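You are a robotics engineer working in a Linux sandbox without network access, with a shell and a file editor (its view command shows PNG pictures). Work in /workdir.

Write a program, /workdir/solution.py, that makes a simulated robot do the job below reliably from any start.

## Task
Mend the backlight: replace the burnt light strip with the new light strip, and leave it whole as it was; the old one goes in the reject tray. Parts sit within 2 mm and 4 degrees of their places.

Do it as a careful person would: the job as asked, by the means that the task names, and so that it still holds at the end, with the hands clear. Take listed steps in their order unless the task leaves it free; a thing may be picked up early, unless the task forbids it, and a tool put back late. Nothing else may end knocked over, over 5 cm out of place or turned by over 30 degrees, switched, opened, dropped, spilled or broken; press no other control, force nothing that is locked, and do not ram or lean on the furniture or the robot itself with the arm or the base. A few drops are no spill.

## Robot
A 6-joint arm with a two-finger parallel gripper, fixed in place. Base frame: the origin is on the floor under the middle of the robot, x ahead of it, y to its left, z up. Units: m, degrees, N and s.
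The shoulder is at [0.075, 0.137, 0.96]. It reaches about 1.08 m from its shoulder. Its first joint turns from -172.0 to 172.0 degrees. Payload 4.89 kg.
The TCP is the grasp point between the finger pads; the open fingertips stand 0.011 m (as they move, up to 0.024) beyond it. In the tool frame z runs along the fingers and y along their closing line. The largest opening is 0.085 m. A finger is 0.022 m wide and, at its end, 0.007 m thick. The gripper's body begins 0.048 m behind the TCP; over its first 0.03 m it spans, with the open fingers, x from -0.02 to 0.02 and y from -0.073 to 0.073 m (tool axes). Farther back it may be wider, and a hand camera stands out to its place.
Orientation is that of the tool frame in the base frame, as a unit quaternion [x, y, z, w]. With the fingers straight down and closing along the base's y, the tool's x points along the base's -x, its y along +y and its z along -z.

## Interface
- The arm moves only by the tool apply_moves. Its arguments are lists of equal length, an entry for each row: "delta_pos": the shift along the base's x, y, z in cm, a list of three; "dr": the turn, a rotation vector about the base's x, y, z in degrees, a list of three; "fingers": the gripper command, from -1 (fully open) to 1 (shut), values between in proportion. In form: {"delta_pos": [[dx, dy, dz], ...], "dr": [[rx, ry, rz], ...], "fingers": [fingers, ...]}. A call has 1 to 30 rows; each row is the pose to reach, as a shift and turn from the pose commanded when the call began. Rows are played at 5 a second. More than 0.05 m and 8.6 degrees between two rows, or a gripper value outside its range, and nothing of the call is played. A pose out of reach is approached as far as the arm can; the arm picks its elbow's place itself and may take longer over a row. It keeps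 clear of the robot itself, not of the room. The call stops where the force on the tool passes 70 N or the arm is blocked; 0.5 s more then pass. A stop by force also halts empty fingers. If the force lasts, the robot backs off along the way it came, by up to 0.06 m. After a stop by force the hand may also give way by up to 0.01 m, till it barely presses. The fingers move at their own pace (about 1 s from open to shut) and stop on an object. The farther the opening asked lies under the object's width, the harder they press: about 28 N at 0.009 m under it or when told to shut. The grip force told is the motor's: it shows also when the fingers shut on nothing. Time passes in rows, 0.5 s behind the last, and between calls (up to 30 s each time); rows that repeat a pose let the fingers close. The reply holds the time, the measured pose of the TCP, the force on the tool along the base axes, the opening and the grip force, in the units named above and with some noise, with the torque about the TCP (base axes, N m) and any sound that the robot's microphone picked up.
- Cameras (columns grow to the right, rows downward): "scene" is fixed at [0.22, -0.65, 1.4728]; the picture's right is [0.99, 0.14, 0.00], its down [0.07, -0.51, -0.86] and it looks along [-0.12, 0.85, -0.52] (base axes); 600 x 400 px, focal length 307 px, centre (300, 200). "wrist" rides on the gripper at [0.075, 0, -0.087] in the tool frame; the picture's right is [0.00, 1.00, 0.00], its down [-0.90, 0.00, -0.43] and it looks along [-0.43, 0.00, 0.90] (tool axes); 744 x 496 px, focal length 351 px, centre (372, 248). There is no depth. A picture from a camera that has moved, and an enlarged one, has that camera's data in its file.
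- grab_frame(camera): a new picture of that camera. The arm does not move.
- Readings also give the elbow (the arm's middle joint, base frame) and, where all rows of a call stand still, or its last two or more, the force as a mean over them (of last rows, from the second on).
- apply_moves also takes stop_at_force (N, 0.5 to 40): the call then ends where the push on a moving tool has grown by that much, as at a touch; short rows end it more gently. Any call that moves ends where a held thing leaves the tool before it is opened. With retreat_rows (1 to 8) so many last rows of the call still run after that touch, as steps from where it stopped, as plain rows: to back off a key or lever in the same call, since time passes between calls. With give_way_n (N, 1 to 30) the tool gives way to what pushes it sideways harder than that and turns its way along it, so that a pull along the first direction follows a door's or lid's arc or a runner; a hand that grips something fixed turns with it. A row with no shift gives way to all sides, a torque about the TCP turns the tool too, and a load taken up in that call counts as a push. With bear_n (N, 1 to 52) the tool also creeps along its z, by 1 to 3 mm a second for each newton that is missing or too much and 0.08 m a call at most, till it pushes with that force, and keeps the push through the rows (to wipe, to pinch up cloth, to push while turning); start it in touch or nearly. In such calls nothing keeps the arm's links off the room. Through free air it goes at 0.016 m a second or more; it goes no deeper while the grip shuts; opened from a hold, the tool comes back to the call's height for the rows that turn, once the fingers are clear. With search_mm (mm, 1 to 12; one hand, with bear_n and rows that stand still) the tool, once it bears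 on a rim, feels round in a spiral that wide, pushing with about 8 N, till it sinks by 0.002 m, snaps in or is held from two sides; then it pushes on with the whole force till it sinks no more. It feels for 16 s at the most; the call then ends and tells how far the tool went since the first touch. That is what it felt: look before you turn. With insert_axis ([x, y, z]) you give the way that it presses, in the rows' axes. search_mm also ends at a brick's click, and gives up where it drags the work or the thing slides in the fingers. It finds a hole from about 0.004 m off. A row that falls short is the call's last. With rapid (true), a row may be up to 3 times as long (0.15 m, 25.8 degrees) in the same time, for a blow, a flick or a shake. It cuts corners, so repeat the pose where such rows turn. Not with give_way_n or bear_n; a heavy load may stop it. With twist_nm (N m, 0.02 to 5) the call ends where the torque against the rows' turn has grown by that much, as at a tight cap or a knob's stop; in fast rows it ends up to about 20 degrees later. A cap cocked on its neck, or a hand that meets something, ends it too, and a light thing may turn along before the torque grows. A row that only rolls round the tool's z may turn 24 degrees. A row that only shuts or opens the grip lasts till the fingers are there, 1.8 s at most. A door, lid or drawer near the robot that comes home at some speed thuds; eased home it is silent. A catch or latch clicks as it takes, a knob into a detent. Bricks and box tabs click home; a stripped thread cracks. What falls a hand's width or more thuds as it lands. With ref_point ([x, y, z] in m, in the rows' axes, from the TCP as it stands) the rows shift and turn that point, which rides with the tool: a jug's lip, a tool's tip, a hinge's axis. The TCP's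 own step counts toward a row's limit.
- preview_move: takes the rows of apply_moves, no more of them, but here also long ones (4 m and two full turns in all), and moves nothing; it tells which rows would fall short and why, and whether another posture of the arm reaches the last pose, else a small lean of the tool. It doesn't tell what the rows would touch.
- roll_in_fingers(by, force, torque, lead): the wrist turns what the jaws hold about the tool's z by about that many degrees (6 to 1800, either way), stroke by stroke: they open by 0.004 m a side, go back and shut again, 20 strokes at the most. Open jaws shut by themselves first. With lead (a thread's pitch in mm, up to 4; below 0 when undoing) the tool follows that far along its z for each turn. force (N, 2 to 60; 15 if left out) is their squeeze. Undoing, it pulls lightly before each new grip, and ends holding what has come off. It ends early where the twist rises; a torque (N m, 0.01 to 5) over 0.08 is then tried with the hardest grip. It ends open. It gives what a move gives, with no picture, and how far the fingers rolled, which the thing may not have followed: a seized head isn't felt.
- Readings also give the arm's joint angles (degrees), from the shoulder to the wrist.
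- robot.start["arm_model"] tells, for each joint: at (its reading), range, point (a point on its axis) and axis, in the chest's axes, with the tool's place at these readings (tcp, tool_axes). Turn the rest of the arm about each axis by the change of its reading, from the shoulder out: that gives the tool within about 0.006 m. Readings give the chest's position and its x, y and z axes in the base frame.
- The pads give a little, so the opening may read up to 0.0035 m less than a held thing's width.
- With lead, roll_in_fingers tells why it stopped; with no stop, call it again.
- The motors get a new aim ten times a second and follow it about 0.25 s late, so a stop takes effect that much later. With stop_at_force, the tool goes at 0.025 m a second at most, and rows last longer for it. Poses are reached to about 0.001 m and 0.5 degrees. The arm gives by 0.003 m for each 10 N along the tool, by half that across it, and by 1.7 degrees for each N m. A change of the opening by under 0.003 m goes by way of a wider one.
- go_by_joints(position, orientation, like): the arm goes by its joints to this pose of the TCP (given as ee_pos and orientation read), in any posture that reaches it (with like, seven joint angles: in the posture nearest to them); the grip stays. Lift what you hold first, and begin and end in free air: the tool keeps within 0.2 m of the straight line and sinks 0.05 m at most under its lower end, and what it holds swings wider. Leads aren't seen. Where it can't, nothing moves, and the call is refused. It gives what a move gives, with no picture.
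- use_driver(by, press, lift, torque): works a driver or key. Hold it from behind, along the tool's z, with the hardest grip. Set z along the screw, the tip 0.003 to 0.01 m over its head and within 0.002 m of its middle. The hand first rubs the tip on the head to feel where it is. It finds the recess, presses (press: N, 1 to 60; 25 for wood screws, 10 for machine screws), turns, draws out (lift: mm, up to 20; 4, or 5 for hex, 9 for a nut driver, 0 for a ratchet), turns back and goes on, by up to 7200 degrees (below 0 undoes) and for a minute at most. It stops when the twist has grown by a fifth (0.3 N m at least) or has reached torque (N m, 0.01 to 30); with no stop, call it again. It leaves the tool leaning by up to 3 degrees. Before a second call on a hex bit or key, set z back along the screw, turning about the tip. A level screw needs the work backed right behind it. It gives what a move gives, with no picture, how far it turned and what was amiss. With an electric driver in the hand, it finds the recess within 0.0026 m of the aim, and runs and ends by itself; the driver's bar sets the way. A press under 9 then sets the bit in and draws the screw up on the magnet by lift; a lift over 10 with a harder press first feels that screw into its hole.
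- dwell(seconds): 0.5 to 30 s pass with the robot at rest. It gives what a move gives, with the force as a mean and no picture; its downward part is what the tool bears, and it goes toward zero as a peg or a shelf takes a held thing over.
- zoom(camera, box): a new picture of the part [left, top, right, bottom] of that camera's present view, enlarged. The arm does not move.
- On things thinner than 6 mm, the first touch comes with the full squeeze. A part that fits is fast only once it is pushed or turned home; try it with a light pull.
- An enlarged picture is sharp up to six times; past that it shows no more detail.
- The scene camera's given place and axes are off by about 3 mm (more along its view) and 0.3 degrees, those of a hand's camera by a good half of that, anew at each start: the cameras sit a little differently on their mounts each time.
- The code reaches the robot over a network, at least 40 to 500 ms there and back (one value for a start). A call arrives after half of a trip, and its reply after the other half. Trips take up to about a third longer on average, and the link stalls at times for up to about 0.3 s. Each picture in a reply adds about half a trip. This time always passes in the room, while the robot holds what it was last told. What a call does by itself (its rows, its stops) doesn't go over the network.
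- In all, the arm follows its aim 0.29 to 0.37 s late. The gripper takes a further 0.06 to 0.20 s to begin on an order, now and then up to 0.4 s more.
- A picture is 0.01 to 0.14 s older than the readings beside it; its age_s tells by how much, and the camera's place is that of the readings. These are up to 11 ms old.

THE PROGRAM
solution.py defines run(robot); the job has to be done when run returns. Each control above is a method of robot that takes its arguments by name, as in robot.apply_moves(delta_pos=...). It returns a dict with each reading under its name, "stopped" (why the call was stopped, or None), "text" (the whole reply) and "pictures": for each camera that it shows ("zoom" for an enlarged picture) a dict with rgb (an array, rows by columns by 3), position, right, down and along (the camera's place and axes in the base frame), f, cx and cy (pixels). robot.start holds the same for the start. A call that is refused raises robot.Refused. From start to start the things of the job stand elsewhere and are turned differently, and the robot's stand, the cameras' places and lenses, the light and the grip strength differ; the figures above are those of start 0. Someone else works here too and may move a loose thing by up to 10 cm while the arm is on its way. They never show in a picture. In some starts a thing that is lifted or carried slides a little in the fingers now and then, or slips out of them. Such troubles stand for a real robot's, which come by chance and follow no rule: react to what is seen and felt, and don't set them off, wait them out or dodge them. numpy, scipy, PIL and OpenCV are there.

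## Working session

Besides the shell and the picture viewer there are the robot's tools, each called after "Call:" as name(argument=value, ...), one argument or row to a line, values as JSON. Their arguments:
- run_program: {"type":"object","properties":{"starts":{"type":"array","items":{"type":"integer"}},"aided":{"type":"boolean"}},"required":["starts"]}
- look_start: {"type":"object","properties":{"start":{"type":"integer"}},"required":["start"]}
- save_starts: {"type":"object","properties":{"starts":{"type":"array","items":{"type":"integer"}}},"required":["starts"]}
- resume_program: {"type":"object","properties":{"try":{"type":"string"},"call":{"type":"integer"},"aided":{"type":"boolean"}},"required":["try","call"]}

Start 0 reads:
time_s: 0.0
ee_pos: [0.5542, 0.0819, 1.0877]
orientation: [0.0, 1.0, 0.0, 0.0]
force: [-0.1, -0.9, 0.0]
ft_torque: [0.03, -0.02, 0.01]
width: 0.0849
gripper_force: 0.1
joint angles: [-6.1, -0.7, 0.0, 98.8, 98.1, 90.0, -6.1]
elbow: [0.0531, 0.0077, 1.3835]
chest position: [0.0001, 0.0002, 0.9599]
chest axes: [[1.0, 0.0002, 0.0], [-0.0002, 1.0, 0.0], [0.0, 0.0, 1.0]]
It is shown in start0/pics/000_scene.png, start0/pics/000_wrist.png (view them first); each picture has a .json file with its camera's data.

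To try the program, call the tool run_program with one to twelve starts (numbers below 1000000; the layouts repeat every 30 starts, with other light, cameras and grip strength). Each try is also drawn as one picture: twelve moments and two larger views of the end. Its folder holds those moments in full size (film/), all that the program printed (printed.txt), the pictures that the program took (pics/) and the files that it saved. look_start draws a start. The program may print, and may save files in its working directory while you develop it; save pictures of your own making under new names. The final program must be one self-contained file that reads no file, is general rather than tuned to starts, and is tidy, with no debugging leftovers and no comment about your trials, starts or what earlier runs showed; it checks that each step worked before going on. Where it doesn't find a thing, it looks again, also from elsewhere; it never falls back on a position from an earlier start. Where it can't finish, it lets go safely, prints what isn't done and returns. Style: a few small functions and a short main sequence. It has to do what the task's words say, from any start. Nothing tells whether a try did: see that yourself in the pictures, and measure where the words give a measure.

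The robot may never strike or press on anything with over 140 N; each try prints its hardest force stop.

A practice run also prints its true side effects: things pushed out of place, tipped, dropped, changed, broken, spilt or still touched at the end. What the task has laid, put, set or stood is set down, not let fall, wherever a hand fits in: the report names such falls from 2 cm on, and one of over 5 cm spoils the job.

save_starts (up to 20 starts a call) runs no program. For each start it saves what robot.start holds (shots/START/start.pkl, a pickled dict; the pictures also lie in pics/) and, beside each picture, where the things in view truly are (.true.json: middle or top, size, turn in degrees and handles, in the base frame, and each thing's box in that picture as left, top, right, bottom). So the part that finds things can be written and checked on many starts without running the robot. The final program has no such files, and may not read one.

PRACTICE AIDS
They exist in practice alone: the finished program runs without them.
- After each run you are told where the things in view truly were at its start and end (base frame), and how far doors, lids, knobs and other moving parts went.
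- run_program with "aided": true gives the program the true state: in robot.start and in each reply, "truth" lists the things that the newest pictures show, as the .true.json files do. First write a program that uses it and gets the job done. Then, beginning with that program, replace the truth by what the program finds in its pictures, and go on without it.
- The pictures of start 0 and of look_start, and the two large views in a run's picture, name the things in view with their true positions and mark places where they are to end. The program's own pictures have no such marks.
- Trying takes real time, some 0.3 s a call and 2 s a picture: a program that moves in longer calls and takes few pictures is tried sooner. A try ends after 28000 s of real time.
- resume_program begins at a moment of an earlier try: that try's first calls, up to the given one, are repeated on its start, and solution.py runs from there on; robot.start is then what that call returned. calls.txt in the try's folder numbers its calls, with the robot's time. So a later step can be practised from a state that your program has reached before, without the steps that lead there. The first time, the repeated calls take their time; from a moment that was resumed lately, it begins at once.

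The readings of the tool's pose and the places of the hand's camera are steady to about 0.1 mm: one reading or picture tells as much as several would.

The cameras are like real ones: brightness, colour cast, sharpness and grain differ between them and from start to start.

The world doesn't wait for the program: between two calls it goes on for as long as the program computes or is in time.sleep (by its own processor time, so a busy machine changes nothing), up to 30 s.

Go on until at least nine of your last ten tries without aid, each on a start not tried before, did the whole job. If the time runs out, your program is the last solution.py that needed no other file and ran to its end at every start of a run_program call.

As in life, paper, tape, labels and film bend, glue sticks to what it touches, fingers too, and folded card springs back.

View /workdir/start0/pics/000_scene.png

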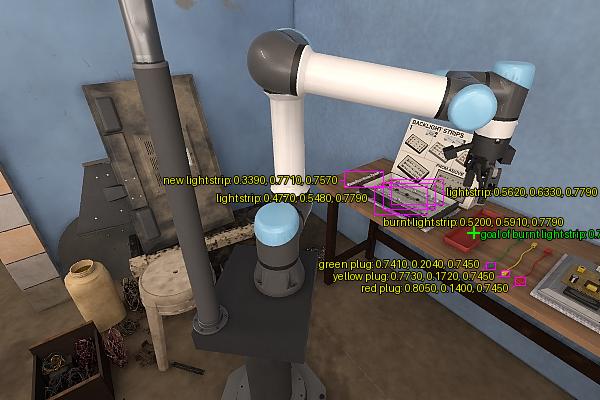

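View /workdir/start0/pics/000_wrist.png

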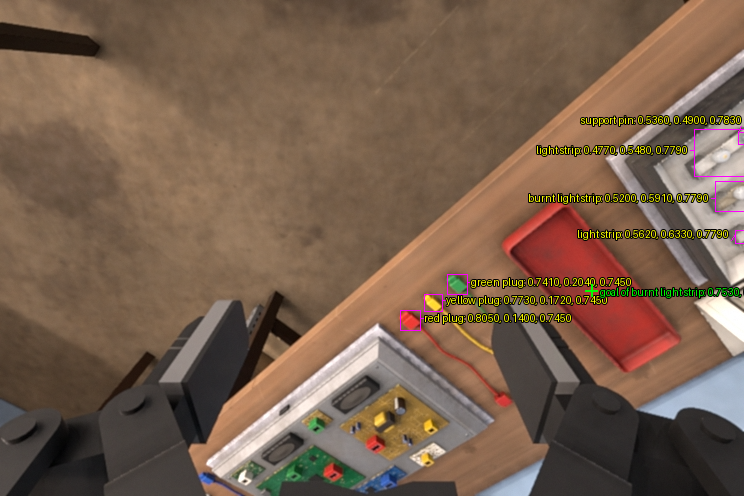

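```bash
cd /workdir; find . -type f | head -50; cat start0/pics/*.json; nproc; free -g; python3 -c "import cv2, scipy, numpy; print(cv2.__version__, scipy.__version__, numpy.__version__)"
```

```text
./start0/pics/000_scene.png
./start0/pics/000_wrist.json
./start0/pics/000_scene.json
./start0/pics/000_wrist.png
{"position": [0.22, -0.65, 1.4728], "right": [0.9898, 0.1423, 0.0], "down": [0.0735, -0.5114, -0.8562], "along": [-0.1218, 0.8475, -0.5166], "f": 306.8, "cx": 300.0, "cy": 200.0, "age_s": 0.048}{"position": [0.4774, 0.0817, 1.175], "right": [-0.0016, 1.0, 0.0003], "down": [0.9022, 0.0013, 0.4312], "along": [0.4312, 0.0009, -0.9022], "f": 350.8, "cx": 372.0, "cy": 248.0, "age_s": 0.045}2
               total        used        free      shared  buff/cache   available
Mem:               3           0           3           0           0           3
Swap:              0           0           0
4.12.0 1.16.1 2.3.5
```

Call:
save_starts(
  starts=[0,1,2,3,4,5,6,7,8,9,10,11,12,13,14,15,16,17,18,19],
)

```text
shots/0: start.pkl, pics/000_scene.true.json, pics/000_wrist.true.json
shots/1: start.pkl, pics/000_scene.true.json, pics/000_wrist.true.json
shots/2: start.pkl, pics/000_scene.true.json, pics/000_wrist.true.json
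shots/3: start.pkl, pics/000_scene.true.json, pics/000_wrist.true.json
shots/4: start.pkl, pics/000_scene.true.json, pics/000_wrist.true.json
shots/5: start.pkl, pics/000_scene.true.json, pics/000_wrist.true.json
shots/6: start.pkl, pics/000_scene.true.json, pics/000_wrist.true.json
shots/7: start.pkl, pics/000_scene.true.json, pics/000_wrist.true.json
shots/8: start.pkl, pics/000_scene.true.json, pics/000_wrist.true.json
shots/9: start.pkl, pics/000_scene.true.json, pics/000_wrist.true.json
shots/10: start.pkl, pics/000_scene.true.json, pics/000_wrist.true.json
shots/11: start.pkl, pics/000_scene.true.json, pics/000_wrist.true.json
shots/12: start.pkl, pics/000_scene.true.json, pics/000_wrist.true.json
shots/13: start.pkl, pics/000_scene.true.json, pics/000_wrist.true.json
shots/14: start.pkl, pics/000_scene.true.json, pics/000_wrist.true.json
shots/15: start.pkl, pics/000_scene.true.json, pics/000_wrist.true.json
shots/16: start.pkl, pics/000_scene.true.json, pics/000_wrist.true.json
shots/17: start.pkl, pics/000_scene.true.json, pics/000_wrist.true.json
shots/18: start.pkl, pics/000_scene.true.json, pics/000_wrist.true.json
shots/19: start.pkl, pics/000_scene.true.json, pics/000_wrist.true.json
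```

Call:
look_start(
  start=1,
)

```text
time_s: 0.0
ee_pos: [0.5784, 0.1359, 1.0923]
orientation: [0.0, 1.0, 0.0, 0.0]
force: [-0.5, -0.4, 0.5]
ft_torque: [0.01, 0.01, 0.02]
width: 0.0853
gripper_force: 0.1
joint angles: [0.2, 4.1, 0.0, 93.2, 97.3, 90.0, 0.2]
elbow: [0.0917, 0.0064, 1.3835]
chest position: [-0.0001, 0.0, 0.96]
chest axes: [[1.0, 0.0002, 0.0], [-0.0002, 1.0, 0.0], [0.0, 0.0, 1.0]]
pictures: runs/002_start1/pics/000_scene.png, runs/002_start1/pics/000_wrist.png
```

View /workdir/runs/002_start1/pics/000_scene.png

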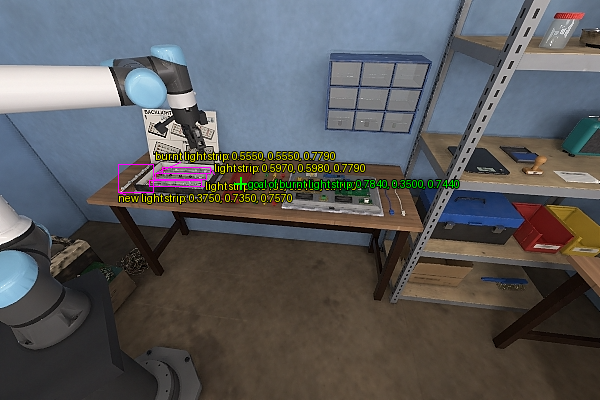

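View /workdir/runs/002_start1/pics/000_wrist.png

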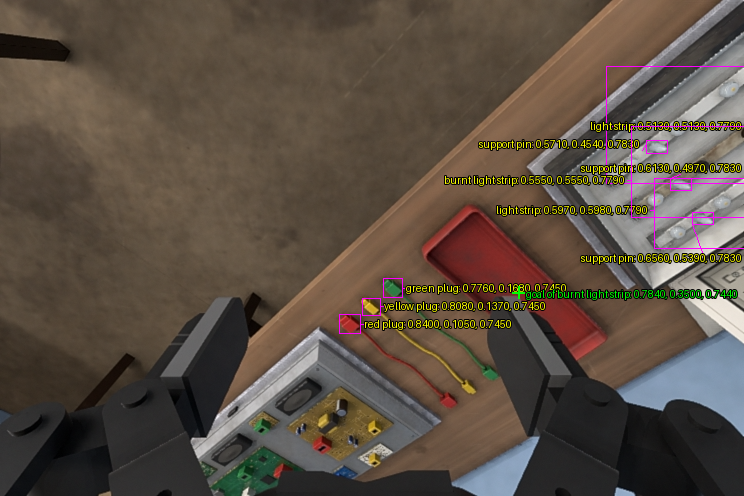

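Call:
save_starts(
  starts=[20,21,22,23,24,25,26,27,28,29],
)

```text
shots/20: start.pkl, pics/000_scene.true.json, pics/000_wrist.true.json
shots/21: start.pkl, pics/000_scene.true.json, pics/000_wrist.true.json
shots/22: start.pkl, pics/000_scene.true.json, pics/000_wrist.true.json
shots/23: start.pkl, pics/000_scene.true.json, pics/000_wrist.true.json
shots/24: start.pkl, pics/000_scene.true.json, pics/000_wrist.true.json
shots/25: start.pkl, pics/000_scene.true.json, pics/000_wrist.true.json
shots/26: start.pkl, pics/000_scene.true.json, pics/000_wrist.true.json
shots/27: start.pkl, pics/000_scene.true.json, pics/000_wrist.true.json
shots/28: start.pkl, pics/000_scene.true.json, pics/000_wrist.true.json
shots/29: start.pkl, pics/000_scene.true.json, pics/000_wrist.true.json
```

```bash
cd /workdir; ls shots/0 shots/0/pics; cat shots/0/pics/*.true.json; python3 -c "
import pickle
d=pickle.load(open('shots/0/start.pkl','rb'))
for k,v in d.items():
    if k!='pictures': print(k,':',v)
print({k:{a:(b.shape if hasattr(b,'shape') else b) for a,b in v.items()} for k,v in d['pictures'].items()})
"
```

```text
shots/0:
pics
start.pkl

shots/0/pics:
000_scene.json
000_scene.png
000_scene.true.json
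000_wrist.json
000_wrist.png
000_wrist.true.json
{"time_s": 0.0, "things": [{"name": "light strip", "centre": [0.477, 0.548, 0.779], "size": [0.27, 0.016, 0.01], "yaw": -45.0, "tilt": 0, "foot_top_z": [0.774, 0.784], "box": [374, 186, 427, 214]}, {"name": "new light strip", "centre": [0.339, 0.771, 0.757], "size": [0.27, 0.016, 0.01], "yaw": 45.0, "tilt": 0, "foot_top_z": [0.752, 0.762], "box": [344, 171, 383, 187]}, {"name": "light strip", "centre": [0.562, 0.633, 0.779], "size": [0.27, 0.016, 0.01], "yaw": -45.0, "tilt": 0, "foot_top_z": [0.774, 0.784], "box": [391, 179, 443, 204]}, {"name": "support pin", "centre": [0.536, 0.49, 0.783], "size": [0.014, 0.014, 0.027], "yaw": -45.0, "tilt": 0, "foot_top_z": [0.769, 0.796]}, {"name": "burnt light strip", "centre": [0.52, 0.591, 0.779], "size": [0.27, 0.016, 0.01], "yaw": -45.0, "tilt": 0, "foot_top_z": [0.774, 0.784], "box": [383, 183, 435, 209]}, {"name": "reject tray", "top": [0.753, 0.399, 0.744], "size": [0.086, 0.302], "yaw": -44.0}, {"name": "green plug", "centre": [0.741, 0.204, 0.745], "size": [0.016, 0.011, 0.032], "yaw": -45.0, "tilt": 90, "foot_top_z": [0.74, 0.751], "box": [486, 262, 495, 269]}, {"name": "yellow plug", "centre": [0.773, 0.172, 0.745], "size": [0.012, 0.011, 0.032], "yaw": -45.0, "tilt": 90, "foot_top_z": [0.74, 0.751], "box": [501, 270, 509, 276]}, {"name": "red plug", "centre": [0.805, 0.14, 0.745], "size": [0.02, 0.011, 0.032], "yaw": -45.0, "tilt": 90, "foot_top_z": [0.74, 0.751], "box": [515, 277, 525, 285]}]}{"time_s": 0.0, "things": [{"name": "light strip", "centre": [0.477, 0.548, 0.779], "size": [0.27, 0.016, 0.01], "yaw": -45.0, "tilt": 0, "foot_top_z": [0.774, 0.784], "box": [694, 129, 744, 176]}, {"name": "new light strip", "centre": [0.339, 0.771, 0.757], "size": [0.27, 0.016, 0.01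], "yaw": 45.0, "tilt": 0, "foot_top_z": [0.752, 0.762]}, {"name": "light strip", "centre": [0.562, 0.633, 0.779], "size": [0.27, 0.016, 0.01], "yaw": -45.0, "tilt": 0, "foot_top_z": [0.774, 0.784], "box": [735, 230, 744, 243]}, {"name": "support pin", "centre": [0.536, 0.49, 0.783], "size": [0.014, 0.014, 0.027], "yaw": -45.0, "tilt": 0, "foot_top_z": [0.769, 0.796], "box": [738, 132, 744, 144]}, {"name": "burnt light strip", "centre": [0.52, 0.591, 0.779], "size": [0.27, 0.016, 0.01], "yaw": -45.0, "tilt": 0, "foot_top_z": [0.774, 0.784], "box": [715, 181, 744, 211]}, {"name": "reject tray", "top": [0.753, 0.399, 0.744], "size": [0.086, 0.302], "yaw": -44.0}, {"name": "green plug", "centre": [0.741, 0.204, 0.745], "size": [0.016, 0.011, 0.032], "yaw": -45.0, "tilt": 90, "foot_top_z": [0.74, 0.751], "box": [447, 274, 467, 294]}, {"name": "yellow plug", "centre": [0.773, 0.172, 0.745], "size": [0.012, 0.011, 0.032], "yaw": -45.0, "tilt": 90, "foot_top_z": [0.74, 0.751], "box": [424, 294, 442, 311]}, {"name": "red plug", "centre": [0.805, 0.14, 0.745], "size": [0.02, 0.011, 0.032], "yaw": -45.0, "tilt": 90, "foot_top_z": [0.74, 0.751], "box": [400, 310, 420, 330]}]}stopped : None
text : time_s: 0.0
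ee_pos: [0.5542, 0.0819, 1.0877]
orientation: [0.0, 1.0, 0.0, 0.0]
force: [-0.1, -0.9, 0.0]
ft_torque: [0.03, -0.02, 0.01]
width: 0.0849
gripper_force: 0.1
joint angles: [-6.1, -0.7, 0.0, 98.8, 98.1, 90.0, -6.1]
elbow: [0.0531, 0.0077, 1.3835]
chest position: [0.0001, 0.0002, 0.9599]
chest axes: [[1.0, 0.0002, 0.0], [-0.0002, 1.0, 0.0], [0.0, 0.0, 1.0]]
time_s : 0.0
ee_pos : [0.5542, 0.0819, 1.0877]
orientation : [0.0, 1.0, 0.0, 0.0]
force : [-0.1, -0.9, 0.0]
ft_torque : [0.03, -0.02, 0.01]
width : 0.0849
gripper_force : 0.1
joint angles : [-6.1, -0.7, 0.0, 98.8, 98.1, 90.0, -6.1]
elbow : [0.0531, 0.0077, 1.3835]
chest position : [0.0001, 0.0002, 0.9599]
chest axes : [[1.0, 0.0002, 0.0], [-0.0002, 1.0, 0.0], [0.0, 0.0, 1.0]]
arm_model : {'at': [-6.11, -0.73, 0.0, 98.82, 98.12, 90.03, -6.13], 'range': [[-170.0, 170.0], [-95.0, 112.0], [0.0, 0.0], [2.0, 164.0], [-66.0, 273.0], [-170.0, 170.0], [-175.0, 175.0]], 'point': [[0.06, 0.0, 0.0], [0.0747, 0.1372, 0.0], [0.0747, 0.1372, 0.0], [0.0554, 0.0075, 0.425], [0.4413, -0.0337, 0.3698], [0.4548, 0.0925, 0.3698], [0.5542, 0.0818, 0.2698]], 'axis': [[0.0, 0.0, 1.0], [0.1064, 0.9943, 0.0], [0.0, 0.0, 0.0], [0.1064, 0.9943, 0.0], [-0.1064, -0.9943, 0.0], [-0.9943, 0.1064, -0.0005], [0.0004, -0.0006, -1.0]], 'slides': [False, False, False, False, False, False, False], 'tcp': [0.5543, 0.0818, 0.1278], 'tool_axes': [[-1.0, -0.0004, -0.0004], [-0.0004, 1.0, -0.0006], [0.0004, -0.0006, -1.0]]}
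{'scene': {'position': (3,), 'right': (3,), 'down': (3,), 'along': (3,), 'f': 306.8, 'cx': 300.0, 'cy': 200.0, 'age_s': 0.048, 'rgb': (400, 600, 3)}, 'wrist': {'position': (3,), 'right': (3,), 'down': (3,), 'along': (3,), 'f': 350.8, 'cx': 372.0, 'cy': 248.0, 'age_s': 0.045, 'rgb': (496, 744, 3)}}
```

```bash
cd /workdir; cat > summ.py <<'E'
import json,pickle,numpy as np
for s in range(30):
    d=pickle.load(open(f'shots/{s}/start.pkl','rb'))
    t=json.load(open(f'shots/{s}/pics/000_scene.true.json'))['things']
    c=d['pictures']['scene']
    print('==',s,d['ee_pos'],d['orientation'],d['chest position'],d['chest axes'][0],'cam',c['position'],c['along'],c['f'],c['rgb'].shape,d['pictures']['wrist']['f'],d['pictures']['wrist']['rgb'].shape, np.round(d['pictures']['wrist']['position']-d['ee_pos'],4),d['pictures']['wrist']['along'])
    for x in t:
        if 'plug' in x['name']: continue
        print('    ',x['name'],x.get('centre',x.get('top')),x['size'],x['yaw'],x.get('tilt'))
E
python3 summ.py
python3 -c "
from PIL import Image
for cam,(w,h) in (('scene',(450,300)),('wrist',(450,300))):
  for k in range(2):
    M=Image.new('RGB',(w*4,h*4))
    for i in range(15):
        M.paste(Image.open(f'/workdir/shots/{k*15+i}/pics/000_{cam}.png').resize((w,h)),(i%4*w,i//4*h))
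    M.save(f'/tmp/{cam}{k}.png')
"
```

```text
== 0 [0.5542, 0.0819, 1.0877] [0.0, 1.0, 0.0, 0.0] [0.0001, 0.0002, 0.9599] [1.0, 0.0002, 0.0] cam [ 0.22   -0.65    1.4728] [-0.1218  0.8475 -0.5166] 306.8 (400, 600, 3) 350.8 (496, 744, 3) [-0.0768 -0.0002  0.0873] [ 4.312e-01  9.000e-04 -9.022e-01]
     light strip [0.477, 0.548, 0.779] [0.27, 0.016, 0.01] -45.0 0
     new light strip [0.339, 0.771, 0.757] [0.27, 0.016, 0.01] 45.0 0
     light strip [0.562, 0.633, 0.779] [0.27, 0.016, 0.01] -45.0 0
     support pin [0.536, 0.49, 0.783] [0.014, 0.014, 0.027] -45.0 0
     burnt light strip [0.52, 0.591, 0.779] [0.27, 0.016, 0.01] -45.0 0
     reject tray [0.753, 0.399, 0.744] [0.086, 0.302] -44.0 None
== 1 [0.5784, 0.1359, 1.0923] [0.0, 1.0, 0.0, 0.0] [-0.0001, 0.0, 0.96] [1.0, 0.0002, 0.0] cam [ 0.4    -0.65    1.4729] [ 0.475   0.609  -0.6352] 239.9 (400, 600, 3) 350.8 (496, 744, 3) [-0.0761 -0.0007  0.0874] [ 4.309e-01 -3.000e-04 -9.025e-01]
     light strip [0.513, 0.513, 0.779] [0.27, 0.016, 0.01] -45.0 0
     new light strip [0.375, 0.735, 0.757] [0.27, 0.016, 0.01] 45.0 0
     light strip [0.597, 0.598, 0.779] [0.27, 0.016, 0.01] -45.0 0
     support pin [0.571, 0.454, 0.783] [0.014, 0.014, 0.027] -45.0 0
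     support pin [0.613, 0.497, 0.783] [0.014, 0.014, 0.027] -45.0 0
     support pin [0.656, 0.539, 0.783] [0.014, 0.014, 0.027] -45.0 0
     burnt light strip [0.555, 0.555, 0.779] [0.27, 0.016, 0.01] -45.0 0
     reject tray [0.784, 0.35, 0.744] [0.086, 0.302] -42.0 None
== 2 [0.1346, 0.4197, 1.0259] [0.0, 1.0, 0.0, 0.0] [0.0, -0.0001, 0.96] [1.0, 0.0, 0.0] cam [ 0.4    -0.65    1.4728] [-0.2699  0.8742 -0.4035] 294.1 (400, 600, 3) 350.8 (496, 744, 3) [-0.0744 -0.001   0.0873] [ 4.305e-01 -5.000e-04 -9.025e-01]
     light strip [0.477, 0.477, 0.779] [0.27, 0.016, 0.01] -45.0 0
     new light strip [0.339, 0.7, 0.757] [0.27, 0.016, 0.01] 45.0 0
     light strip [0.562, 0.562, 0.779] [0.27, 0.016, 0.01] -45.0 0
     support pin [0.419, 0.536, 0.783] [0.014, 0.014, 0.027] -45.0 0
     support pin [0.536, 0.419, 0.783] [0.014, 0.014, 0.027] -45.0 0
     support pin [0.461, 0.578, 0.783] [0.014, 0.014, 0.027] -45.0 0
     support pin [0.578, 0.461, 0.783] [0.014, 0.014, 0.027] -45.0 0
     support pin [0.504, 0.62, 0.783] [0.014, 0.014, 0.027] -45.0 0
     burnt light strip [0.52, 0.52, 0.779] [0.27, 0.016, 0.01] -45.0 0
     reject tray [0.734, 0.323, 0.744] [0.086, 0.302] -42.0 None
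== 3 [0.5697, 0.1771, 1.0221] [0.0, 1.0, 0.0, 0.0] [0.0002, -0.0001, 0.96] [1.0, 0.0, 0.0] cam [ 0.4    -0.5     1.3128] [ 0.3282  0.8745 -0.357 ] 309.3 (400, 600, 3) 350.8 (496, 744, 3) [-0.0738 -0.001   0.0872] [ 0.4294 -0.0011 -0.9032]
     light strip [0.477, 0.336, 0.779] [0.27, 0.016, 0.01] -45.0 0
     new light strip [0.339, 0.559, 0.757] [0.27, 0.016, 0.01] 45.0 0
     light strip [0.562, 0.421, 0.779] [0.27, 0.016, 0.01] -45.0 0
     support pin [0.536, 0.278, 0.783] [0.014, 0.014, 0.027] -45.0 0
     support pin [0.461, 0.437, 0.783] [0.014, 0.014, 0.027] -45.0 0
     support pin [0.578, 0.32, 0.783] [0.014, 0.014, 0.027] -45.0 0
     support pin [0.504, 0.479, 0.783] [0.014, 0.014, 0.027] -45.0 0
     support pin [0.62, 0.362, 0.783] [0.014, 0.014, 0.027] -45.0 0
     burnt light strip [0.52, 0.378, 0.779] [0.27, 0.016, 0.01] -45.0 0
     reject tray [0.772, 0.184, 0.744] [0.086, 0.302] -58.0 None
     backlight panel [0.52, 0.378, 0.769] [0.36, 0.23, 0.038] -45.0 0
     reject tray [0.772, 0.184, 0.753] [0.095, 0.31, 0.026] -58.0 0Traceback (most recent call last):
  File "/workdir/summ.py", line 9, in <module>
    print('    ',x['name'],x.get('centre',x.get('top')),x['size'],x['yaw'],x.get('tilt'))
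                                                        ~^^^^^^^^
KeyError: 'size'
```

View /tmp/scene0.png

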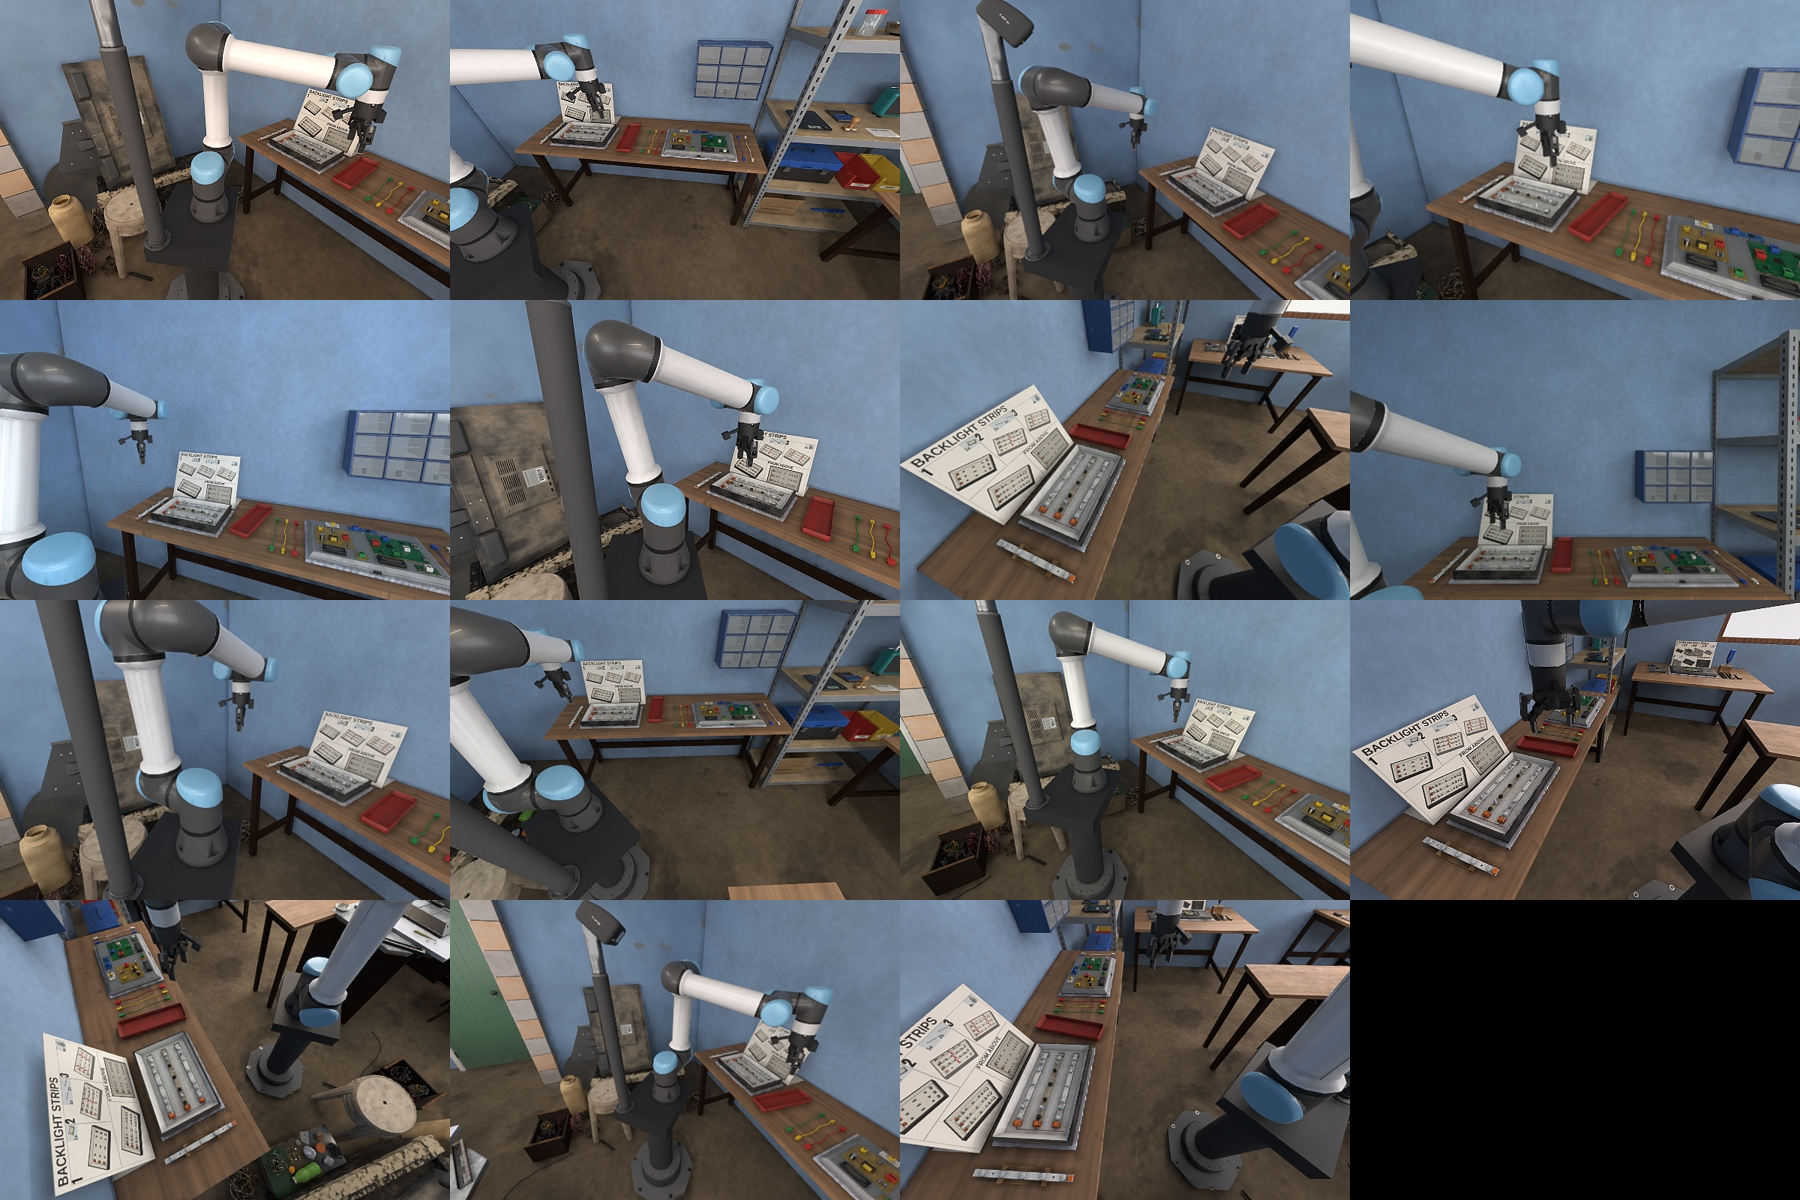

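View /tmp/wrist0.png

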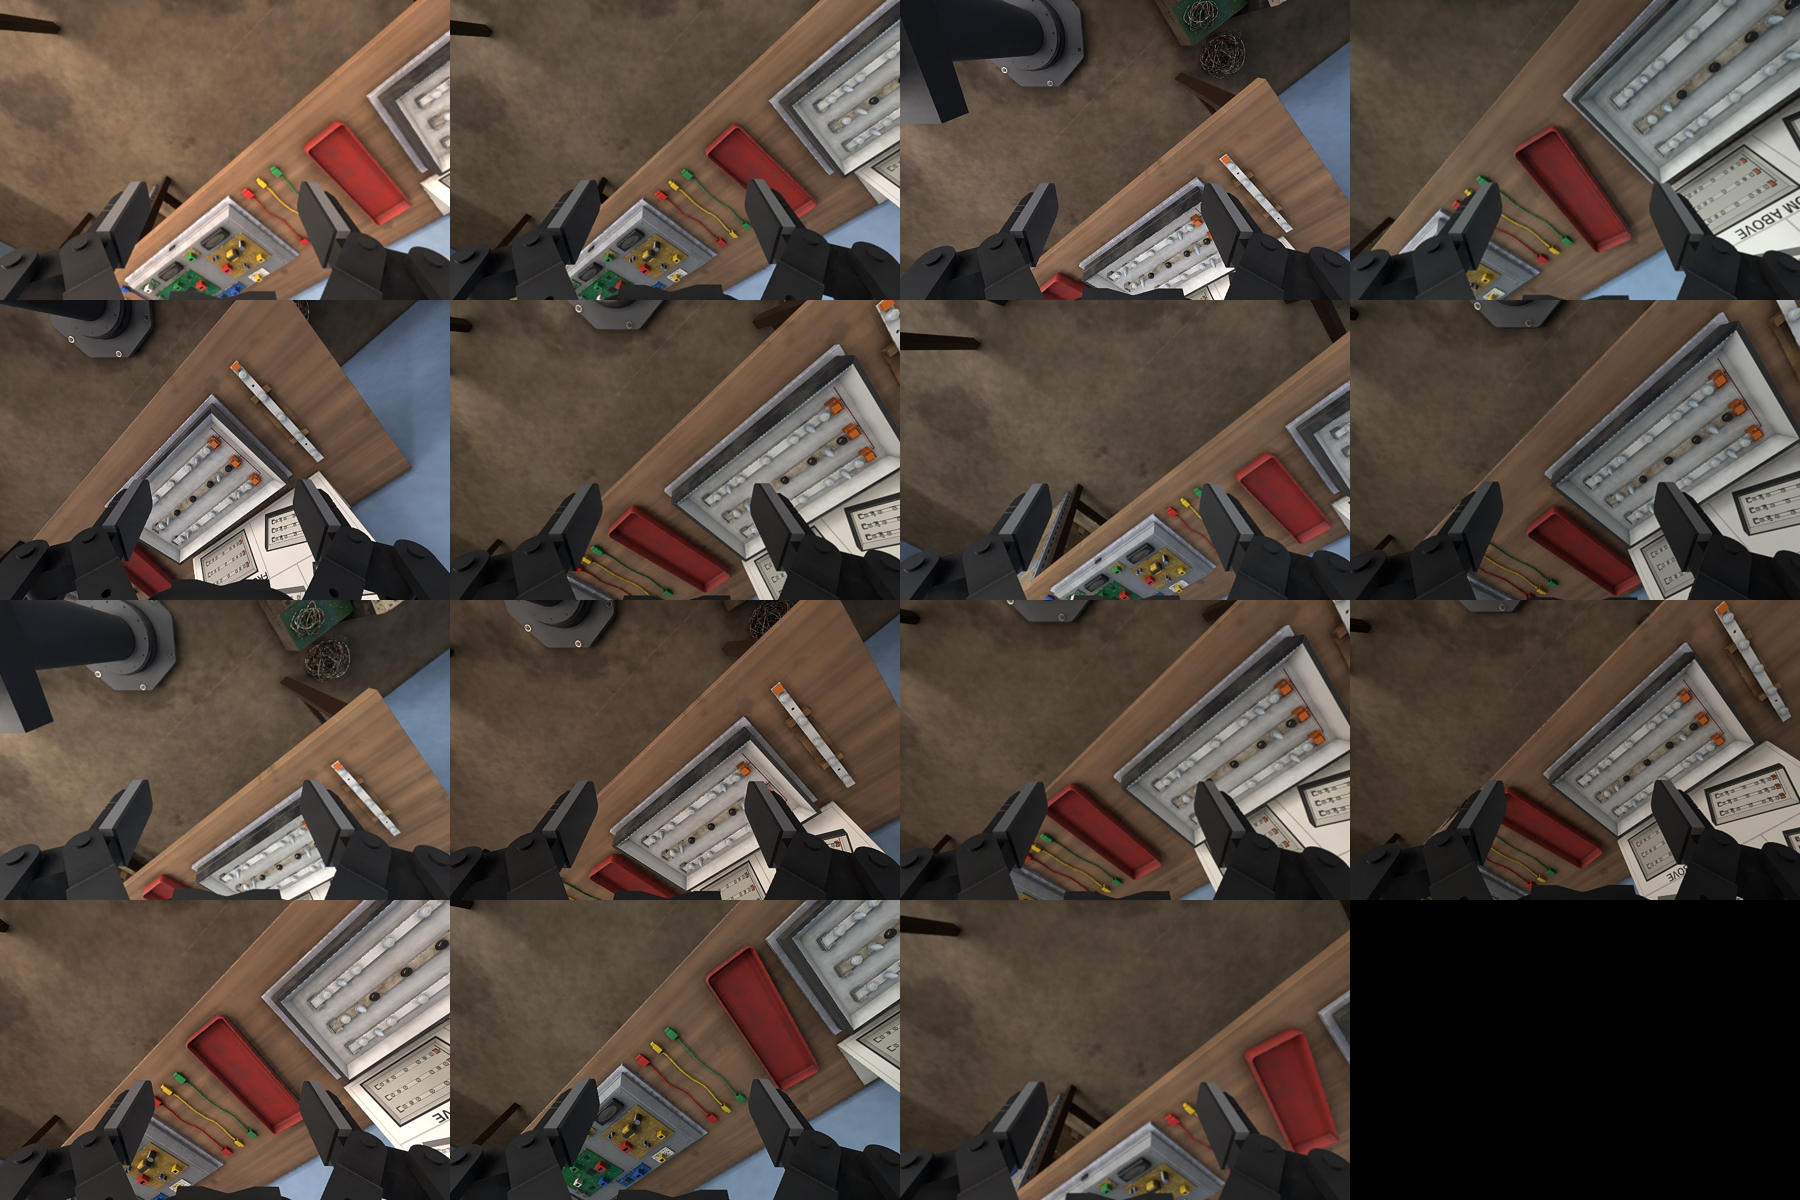

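```bash
cd /workdir; cat > summ.py <<'E'
import json,pickle,numpy as np
names=set()
for s in range(30):
    d=pickle.load(open(f'shots/{s}/start.pkl','rb'))
    t=json.load(open(f'shots/{s}/pics/000_scene.true.json'))['things']
    c=d['pictures']['scene']
    o=f"{s} ee{np.round(d['ee_pos'],2)} cam{np.round(c['position'],2)} f{c['f']:.0f} "
    for x in t:
        names.add(x['name'])
        if x['name'] in('burnt light strip','new light strip') or (x['name']=='reject tray' and 'top' in x):
            o+=f" {x['name'][:3]}{x.get('centre',x.get('top'))} {x.get('yaw')}"
    print(o)
print(names)
for x in json.load(open(f'shots/3/pics/000_scene.true.json'))['things']: print(x)
E
python3 summ.py
```

```text
0 ee[0.55 0.08 1.09] cam[ 0.22 -0.65  1.47] f307  new[0.339, 0.771, 0.757] 45.0 bur[0.52, 0.591, 0.779] -45.0 rej[0.753, 0.399, 0.744] -44.0
1 ee[0.58 0.14 1.09] cam[ 0.4  -0.65  1.47] f240  new[0.375, 0.735, 0.757] 45.0 bur[0.555, 0.555, 0.779] -45.0 rej[0.784, 0.35, 0.744] -42.0
2 ee[0.13 0.42 1.03] cam[ 0.4  -0.65  1.47] f294  new[0.339, 0.7, 0.757] 45.0 bur[0.52, 0.52, 0.779] -45.0 rej[0.734, 0.323, 0.744] -42.0
3 ee[0.57 0.18 1.02] cam[ 0.4  -0.5   1.31] f309  new[0.339, 0.559, 0.757] 45.0 bur[0.52, 0.378, 0.779] -45.0 rej[0.772, 0.184, 0.744] -58.0
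4 ee[0.26 0.55 1.06] cam[ 0.22 -0.5   1.31] f275  new[0.304, 0.665, 0.757] 45.0 bur[0.484, 0.484, 0.779] -45.0 rej[0.754, 0.313, 0.744] -59.0
5 ee[0.38 0.25 1.02] cam[ 0.05 -0.5   1.31] f286  new[0.339, 0.629, 0.757] 45.0 bur[0.52, 0.449, 0.779] -45.0 rej[0.74, 0.244, 0.744] -42.0
6 ee[ 0.56 -0.06  1.1 ] cam[0.22 0.5  1.31] f215  new[0.41, 0.7, 0.757] 45.0 bur[0.59, 0.52, 0.779] -45.0 rej[0.835, 0.353, 0.744] -44.0
7 ee[0.38 0.25 1.02] cam[ 0.05 -0.5   1.31] f264  new[0.304, 0.594, 0.757] 45.0 bur[0.484, 0.414, 0.779] -45.0 rej[0.753, 0.284, 0.744] -46.0
8 ee[0.11 0.46 1.04] cam[ 0.22 -0.5   1.31] f304  new[0.339, 0.771, 0.757] 45.0 bur[0.52, 0.59, 0.779] -45.0 rej[0.735, 0.367, 0.744] -43.0
9 ee[0.3  0.48 1.02] cam[ 0.05 -0.5   1.47] f248  new[0.375, 0.735, 0.757] 45.0 bur[0.555, 0.555, 0.779] -45.0 rej[0.822, 0.403, 0.744] -47.0
10 ee[0.4  0.32 1.03] cam[ 0.4  -0.65  1.31] f257  new[0.339, 0.7, 0.757] 45.0 bur[0.52, 0.52, 0.779] -45.0 rej[0.726, 0.279, 0.744] -49.0
11 ee[0.45 0.37 1.07] cam[0.05 0.5  1.31] f248  new[0.41, 0.7, 0.757] 45.0 bur[0.59, 0.52, 0.779] -45.0 rej[0.805, 0.301, 0.744] -40.0
12 ee[0.53 0.2  1.05] cam[0.22 0.65 1.47] f248  new[0.304, 0.665, 0.757] 45.0 bur[0.484, 0.484, 0.779] -45.0 rej[0.707, 0.251, 0.744] -50.0
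13 ee[0.58 0.07 1.08] cam[ 0.4  -0.65  1.47] f235  new[0.269, 0.629, 0.757] 45.0 bur[0.449, 0.449, 0.779] -45.0 rej[0.653, 0.254, 0.744] -52.0
14 ee[ 0.61 -0.04  1.01] cam[0.22 0.5  1.31] f223  new[0.41, 0.7, 0.757] 45.0 bur[0.59, 0.52, 0.779] -45.0 rej[0.815, 0.311, 0.744] -56.0
15 ee[0.36 0.26 1.09] cam[ 0.05 -0.65  1.47] f255  new[0.304, 0.665, 0.757] 45.0 bur[0.484, 0.484, 0.779] -45.0 rej[0.734, 0.281, 0.744] -39.0
16 ee[0.2  0.48 1.08] cam[ 0.22 -0.5   1.31] f231  new[0.339, 0.771, 0.757] 45.0 bur[0.52, 0.59, 0.779] -45.0 rej[0.771, 0.396, 0.744] -34.0
17 ee[0.54 0.36 1.09] cam[ 0.22 -0.65  1.31] f259  new[0.41, 0.7, 0.757] 45.0 bur[0.59, 0.52, 0.779] -45.0 rej[0.831, 0.375, 0.744] -42.0
18 ee[0.2  0.45 0.99] cam[ 0.05 -0.65  1.31] f276  new[0.339, 0.629, 0.757] 45.0 bur[0.52, 0.449, 0.779] -45.0 rej[0.772, 0.297, 0.744] -44.0
19 ee[0.19 0.6  1.  ] cam[ 0.05 -0.65  1.31] f255  new[0.269, 0.7, 0.757] 45.0 bur[0.449, 0.52, 0.779] -45.0 rej[0.678, 0.339, 0.744] -49.0
20 ee[0.56 0.02 1.09] cam[ 0.4  -0.65  1.31] f286  new[0.41, 0.7, 0.757] 45.0 bur[0.59, 0.52, 0.779] -45.0 rej[0.816, 0.294, 0.744] -36.0
21 ee[0.52 0.08 1.08] cam[ 0.22 -0.5   1.31] f277  new[0.41, 0.7, 0.757] 45.0 bur[0.59, 0.52, 0.779] -45.0 rej[0.831, 0.319, 0.744] -36.0
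22 ee[0.26 0.37 1.04] cam[ 0.22 -0.5   1.31] f280  new[0.304, 0.735, 0.757] 45.0 bur[0.484, 0.555, 0.779] -45.0 rej[0.701, 0.324, 0.744] -48.0
23 ee[0.39 0.24 1.09] cam[ 0.4  -0.65  1.31] f255  new[0.445, 0.735, 0.757] 45.0 bur[0.626, 0.555, 0.779] -45.0 rej[0.843, 0.353, 0.744] -49.0
24 ee[ 0.56 -0.03  1.07] cam[ 0.4  -0.5   1.47] f297  new[0.339, 0.559, 0.757] 45.0 bur[0.52, 0.378, 0.779] -45.0 rej[0.789, 0.211, 0.744] -34.0
25 ee[0.   0.52 1.04] cam[0.4  0.65 1.47] f232  new[0.339, 0.842, 0.757] 45.0 bur[0.52, 0.661, 0.779] -45.0 rej[0.737, 0.437, 0.744] -59.0
26 ee[0.46 0.32 1.09] cam[ 0.22 -0.65  1.31] f261  new[0.375, 0.594, 0.757] 45.0 bur[0.555, 0.414, 0.779] -45.0 rej[0.766, 0.233, 0.744] -44.0
27 ee[0.64 0.05 1.04] cam[0.22 0.65 1.47] f227  new[0.339, 0.7, 0.757] 45.0 bur[0.52, 0.52, 0.779] -45.0 rej[0.749, 0.309, 0.744] -59.0
28 ee[0.22 0.48 1.  ] cam[ 0.4  -0.65  1.31] f299  new[0.375, 0.735, 0.757] 45.0 bur[0.555, 0.555, 0.779] -45.0 rej[0.779, 0.342, 0.744] -36.0
29 ee[0.25 0.37 1.07] cam[ 0.4  -0.65  1.31] f264  new[0.445, 0.735, 0.757] 45.0 bur[0.626, 0.555, 0.779] -45.0 rej[0.834, 0.335, 0.744] -53.0
{'red plug', 'support pin', 'reject tray', 'green loom', 'red loom', 'backlight panel', 'yellow loom', 'leaflet', 'burnt light strip', 'new light strip', 'yellow plug', 'green plug', 'light strip'}
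{'name': 'light strip', 'centre': [0.477, 0.336, 0.779], 'size': [0.27, 0.016, 0.01], 'yaw': -45.0, 'tilt': 0, 'foot_top_z': [0.774, 0.784], 'box': [191, 258, 265, 282]}
{'name': 'new light strip', 'centre': [0.339, 0.559, 0.757], 'size': [0.27, 0.016, 0.01], 'yaw': 45.0, 'tilt': 0, 'foot_top_z': [0.752, 0.762], 'box': [145, 234, 206, 270]}
{'name': 'light strip', 'centre': [0.562, 0.421, 0.779], 'size': [0.27, 0.016, 0.01], 'yaw': -45.0, 'tilt': 0, 'foot_top_z': [0.774, 0.784], 'box': [215, 242, 284, 262]}
{'name': 'support pin', 'centre': [0.536, 0.278, 0.783], 'size': [0.014, 0.014, 0.027], 'yaw': -45.0, 'tilt': 0, 'foot_top_z': [0.769, 0.796]}
{'name': 'support pin', 'centre': [0.461, 0.437, 0.783], 'size': [0.014, 0.014, 0.027], 'yaw': -45.0, 'tilt': 0, 'foot_top_z': [0.769, 0.796]}
{'name': 'support pin', 'centre': [0.578, 0.32, 0.783], 'size': [0.014, 0.014, 0.027], 'yaw': -45.0, 'tilt': 0, 'foot_top_z': [0.769, 0.796]}
{'name': 'support pin', 'centre': [0.504, 0.479, 0.783], 'size': [0.014, 0.014, 0.027], 'yaw': -45.0, 'tilt': 0, 'foot_top_z': [0.769, 0.796]}
{'name': 'support pin', 'centre': [0.62, 0.362, 0.783], 'size': [0.014, 0.014, 0.027], 'yaw': -45.0, 'tilt': 0, 'foot_top_z': [0.769, 0.796]}
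{'name': 'burnt light strip', 'centre': [0.52, 0.378, 0.779], 'size': [0.27, 0.016, 0.01], 'yaw': -45.0, 'tilt': 0, 'foot_top_z': [0.774, 0.784], 'box': [203, 249, 275, 272]}
{'name': 'reject tray', 'top': [0.772, 0.184, 0.744], 'size': [0.086, 0.302], 'yaw': -58.0}
{'name': 'backlight panel', 'centre': [0.52, 0.378, 0.769], 'size': [0.36, 0.23, 0.038], 'yaw': -45.0, 'tilt': 0, 'foot_top_z': [0.75, 0.788], 'box': [168, 232, 303, 304]}
{'name': 'reject tray', 'centre': [0.772, 0.184, 0.753], 'size': [0.095, 0.31, 0.026], 'yaw': -58.0, 'tilt': 0, 'foot_top_z': [0.74, 0.766], 'box': [291, 255, 371, 323]}
{'name': 'green plug', 'centre': [0.741, -0.008, 0.745], 'size': [0.016, 0.011, 0.032], 'yaw': -45.0, 'tilt': 90, 'foot_top_z': [0.74, 0.751], 'box': [355, 330, 363, 342]}
{'name': 'green loom', 'centre': [0.824, 0.074, 0.743], 'corners': [[0.752, 0.002, 0.745], [0.896, 0.146, 0.745], [0.896, 0.146, 0.745], [0.752, 0.002, 0.745]], 'top_z': 0.745, 'box': [360, 285, 378, 330]}
{'name': 'yellow plug', 'centre': [0.773, -0.04, 0.745], 'size': [0.012, 0.011, 0.032], 'yaw': -45.0, 'tilt': 90, 'foot_top_z': [0.74, 0.751], 'box': [374, 336, 381, 348]}
{'name': 'leaflet', 'centre': [0.685, 0.543, 0.883], 'size': [0.42, 0.145, 0.287], 'yaw': -45.0, 'tilt': 0, 'foot_top_z': [0.74, 1.027], 'box': [218, 160, 330, 260]}
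```

```bash
cd /workdir; mkdir -p dev; cat > dev/lib.py <<'E'
import numpy as np, cv2, json
from scipy.spatial.transform import Rotation as Rot
DOWN = Rot.from_quat([0,1,0,0])
def yawed(deg, pitch=0): return Rot.from_euler('z',deg,degrees=True)*DOWN*Rot.from_euler('y',pitch,degrees=True)
class Arm:
    def __init__(s, robot):
        s.r=robot; s.last=robot.start
        s.p=np.array(robot.start['ee_pos'],float); s.R=Rot.from_quat(robot.start['orientation']); s.g=-1.0
    def move(s,p=None,R=None,g=None,step=0.04,turn=8.0,hold=0,**kw):
        p=s.p if p is None else np.array(p,float); R=s.R if R is None else R
        if g is not None: s.g=g
        while True:
            d=p-s.p; rv=(R*s.R.inv()).as_rotvec(degrees=True)
            n=max(1,int(np.ceil(max(np.linalg.norm(d)/step,np.linalg.norm(rv)/turn))))
            m=min(n,30-hold)
            fr=[(i+1)/n for i in range(m)]; fr+= [fr[-1]]*hold
            s.last=s.r.apply_moves(delta_pos=[list(d*100*f) for f in fr],dr=[list(rv*f) for f in fr],fingers=[s.g]*len(fr),**kw)
            if s.last['stopped']:
                s.p=np.array(s.last['ee_pos']); s.R=Rot.from_quat(s.last['orientation']); return s.last
            s.p=s.p+d*fr[-1]; s.R=Rot.from_rotvec(rv*fr[-1],degrees=True)*s.R
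            if m==n: return s.last
def show(tag,r):
    print(tag,'|',r['text'].replace('\n',' ; ').split('joint angles')[0], '| stopped:',r['stopped'])
def truth(r,name): return [t for t in r['truth'] if t['name']==name]
U=np.array([1,-1,0])/2**.5; V=np.array([1,1,0])/2**.5; Z=np.array([0,0,1.])
E
cat > dev/e1.py <<'E'
def run(robot):
    a=Arm(robot)
    c=np.array(truth(robot.start,'burnt light strip')[0]['centre'])
    r=a.move(c-0.02*V+0.24*Z,yawed(45,-25),hold=2); print(r['text']); print(r.keys(), r['pictures'].keys())
    r=robot.grab_frame(camera='wrist'); print(r['text'])
    for box in ([130,60,380,230],[360,60,610,230],[130,200,380,370],[360,200,610,370]):
        r=robot.zoom(camera='wrist',box=box); print(r['text'], {k:(v.shape if k=='rgb' else v) for k,v in r['pictures']['zoom'].items()})
    r=a.move(c-0.03*V+0.12*Z,yawed(45),hold=2); show('a',r)
    r=robot.grab_frame(camera='wrist')
    for t in r['truth']: print(t)
    r=a.move(c-0.03*V-0.1*U+0.07*Z,yawed(45),hold=2); show('a',r)
    r=robot.grab_frame(camera='wrist')
    r=a.move(c-0.03*V+0.1*U+0.07*Z,yawed(45),hold=2); show('a',r)
    r=robot.grab_frame(camera='wrist')
    r=a.move(c-0.0*V-0.255*U+0.1*Z,yawed(45),hold=2); show('a',r)
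    r=robot.grab_frame(camera='wrist')
    for t in r['truth']: print(t)
E
cat dev/lib.py dev/e1.py > solution.py
```

```text
(no output)
```

Call:
run_program(
  starts=[0],
  aided=true,
)

```text
start 0: the program ran to its end; ended at 13 s after 14 calls; force stops 0; side effects: none; picture: runs/004_start0/film.png
truly, at the start (base frame, m): light strip middle [0.477, 0.548, 0.779], turned -45.0 degrees; new light strip middle [0.339, 0.771, 0.757], turned 45.0 degrees; light strip middle [0.562, 0.633, 0.779], turned -45.0 degrees; support pin middle [0.536, 0.49, 0.783], turned -45.0 degrees; burnt light strip middle [0.52, 0.591, 0.779], turned -45.0 degrees; reject tray top [0.753, 0.399, 0.744], turned -44.0 degrees; green plug middle [0.741, 0.204, 0.745], turned -45.0 degrees; yellow plug middle [0.773, 0.172, 0.745], turned -45.0 degrees; red plug middle [0.805, 0.14, 0.745], turned -45.0 degrees
truly, at the end (base frame, m): light strip middle [0.477, 0.548, 0.779], turned -45.0 degrees; new light strip middle [0.339, 0.771, 0.757], turned 45.0 degrees; light strip middle [0.562, 0.633, 0.779], turned -45.0 degrees; support pin middle [0.419, 0.606, 0.783], turned -45.0 degrees; support pin middle [0.461, 0.649, 0.783], turned -45.0 degrees; support pin middle [0.504, 0.691, 0.783], turned -45.0 degrees; burnt light strip middle [0.52, 0.591, 0.779], turned -45.0 degrees; reject tray top [0.753, 0.399, 0.744], turned -44.0 degrees; backlight panel middle [0.52, 0.591, 0.769], turned -45.0 degrees; leaflet middle [0.677, 0.757, 0.883], turned -45.0 degrees
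l', 'centre': [0.52, 0.591, 0.769], 'size': [0.36, 0.23, 0.038], 'yaw': -45.0, 'tilt': 0, 'foot_top_z': [0.75, 0.788]}
{'name': 'leaflet', 'centre': [0.677, 0.757, 0.883], 'size': [0.42, 0.145, 0.287], 'yaw': -45.0, 'tilt': 0, 'foot_top_z': [0.74, 1.027]}
{'name': 'reject tray', 'centre': [0.753, 0.399, 0.753], 'size': [0.095, 0.31, 0.026], 'yaw': -44.0, 'tilt': 0, 'foot_top_z': [0.74, 0.766]}
a | time_s: 7.6 ; ee_pos: [0.4287, 0.6414, 0.8506] ; orientation: [-0.383, 0.924, 0.0, 0.001] ; force: [-0.3, -0.6, -0.1] ; mean force: [0.0, 0.51, -0.09] ; ft_torque: [-0.01, 0.0, -0.01] ; width: 0.0849 ; gripper_force: 0.1 ;  | stopped: None
a | time_s: 9.7 ; ee_pos: [0.5714, 0.5005, 0.8498] ; orientation: [-0.383, 0.924, 0.0, 0.001] ; force: [0.0, -0.4, -1.5] ; mean force: [0.42, -0.59, 0.03] ; ft_torque: [0.0, 0.05, 0.0] ; width: 0.0849 ; gripper_force: 0.0 ;  | stopped: None
a | time_s: 12.7 ; ee_pos: [0.3376, 0.7714, 0.8775] ; orientation: [-0.383, 0.924, 0.0, 0.001] ; force: [0.1, 0.1, -0.8] ; mean force: [-0.24, 0.74, 0.11] ; ft_torque: [-0.01, 0.04, -0.02] ; width: 0.0849 ; gripper_force: 0.0 ;  | stopped: None
{'name': 'light strip', 'centre': [0.477, 0.548, 0.779], 'size': [0.27, 0.016, 0.01], 'yaw': -45.0, 'tilt': 0, 'foot_top_z': [0.774, 0.784]}
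{'name': 'new light strip', 'centre': [0.339, 0.771, 0.757], 'size': [0.27, 0.016, 0.01], 'yaw': 45.0, 'tilt': 0, 'foot_top_z': [0.752, 0.762]}
{'name': 'light strip', 'centre': [0.562, 0.633, 0.779], 'size': [0.27, 0.016, 0.01], 'yaw': -45.0, 'tilt': 0, 'foot_top_z': [0.774, 0.784]}
{'name': 'support pin', 'centre': [0.419, 0.606, 0.783], 'size': [0.014, 0.014, 0.027], 'yaw': -45.0, 'tilt': 0, 'foot_top_z': [0.769, 0.796]}
{'name': 'support pin', 'centre': [0.461, 0.649, 0.783], 'size': [0.014, 0.014, 0.027], 'yaw': -45.0, 'tilt': 0, 'foot_top_z': [0.769, 0.796]}
{'name': 'support pin', 'centre': [0.504, 0.691, 0.783], 'size': [0.014, 0.014, 0.027], 'yaw': -45.0, 'tilt': 0, 'foot_top_z': [0.769, 0.796]}
{'name': 'burnt light strip', 'centre': [0.52, 0.591, 0.779], 'size': [0.27, 0.016, 0.01], 'yaw': -45.0, 'tilt': 0, 'foot_top_z': [0.774, 0.784]}
{'name': 'reject tray', 'top': [0.753, 0.399, 0.744], 'size': [0.086, 0.302], 'yaw': -44.0}
{'name': 'backlight panel', 'centre': [0.52, 0.591, 0.769], 'size': [0.36, 0.23, 0.038], 'yaw': -45.0, 'tilt': 0, 'foot_top_z': [0.75, 0.788]}
{'name': 'leaflet', 'centre': [0.677, 0.757, 0.883], 'size': [0.42, 0.145, 0.287], 'yaw': -45.0, 'tilt': 0, 'foot_top_z': [0.74, 1.027]}
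```

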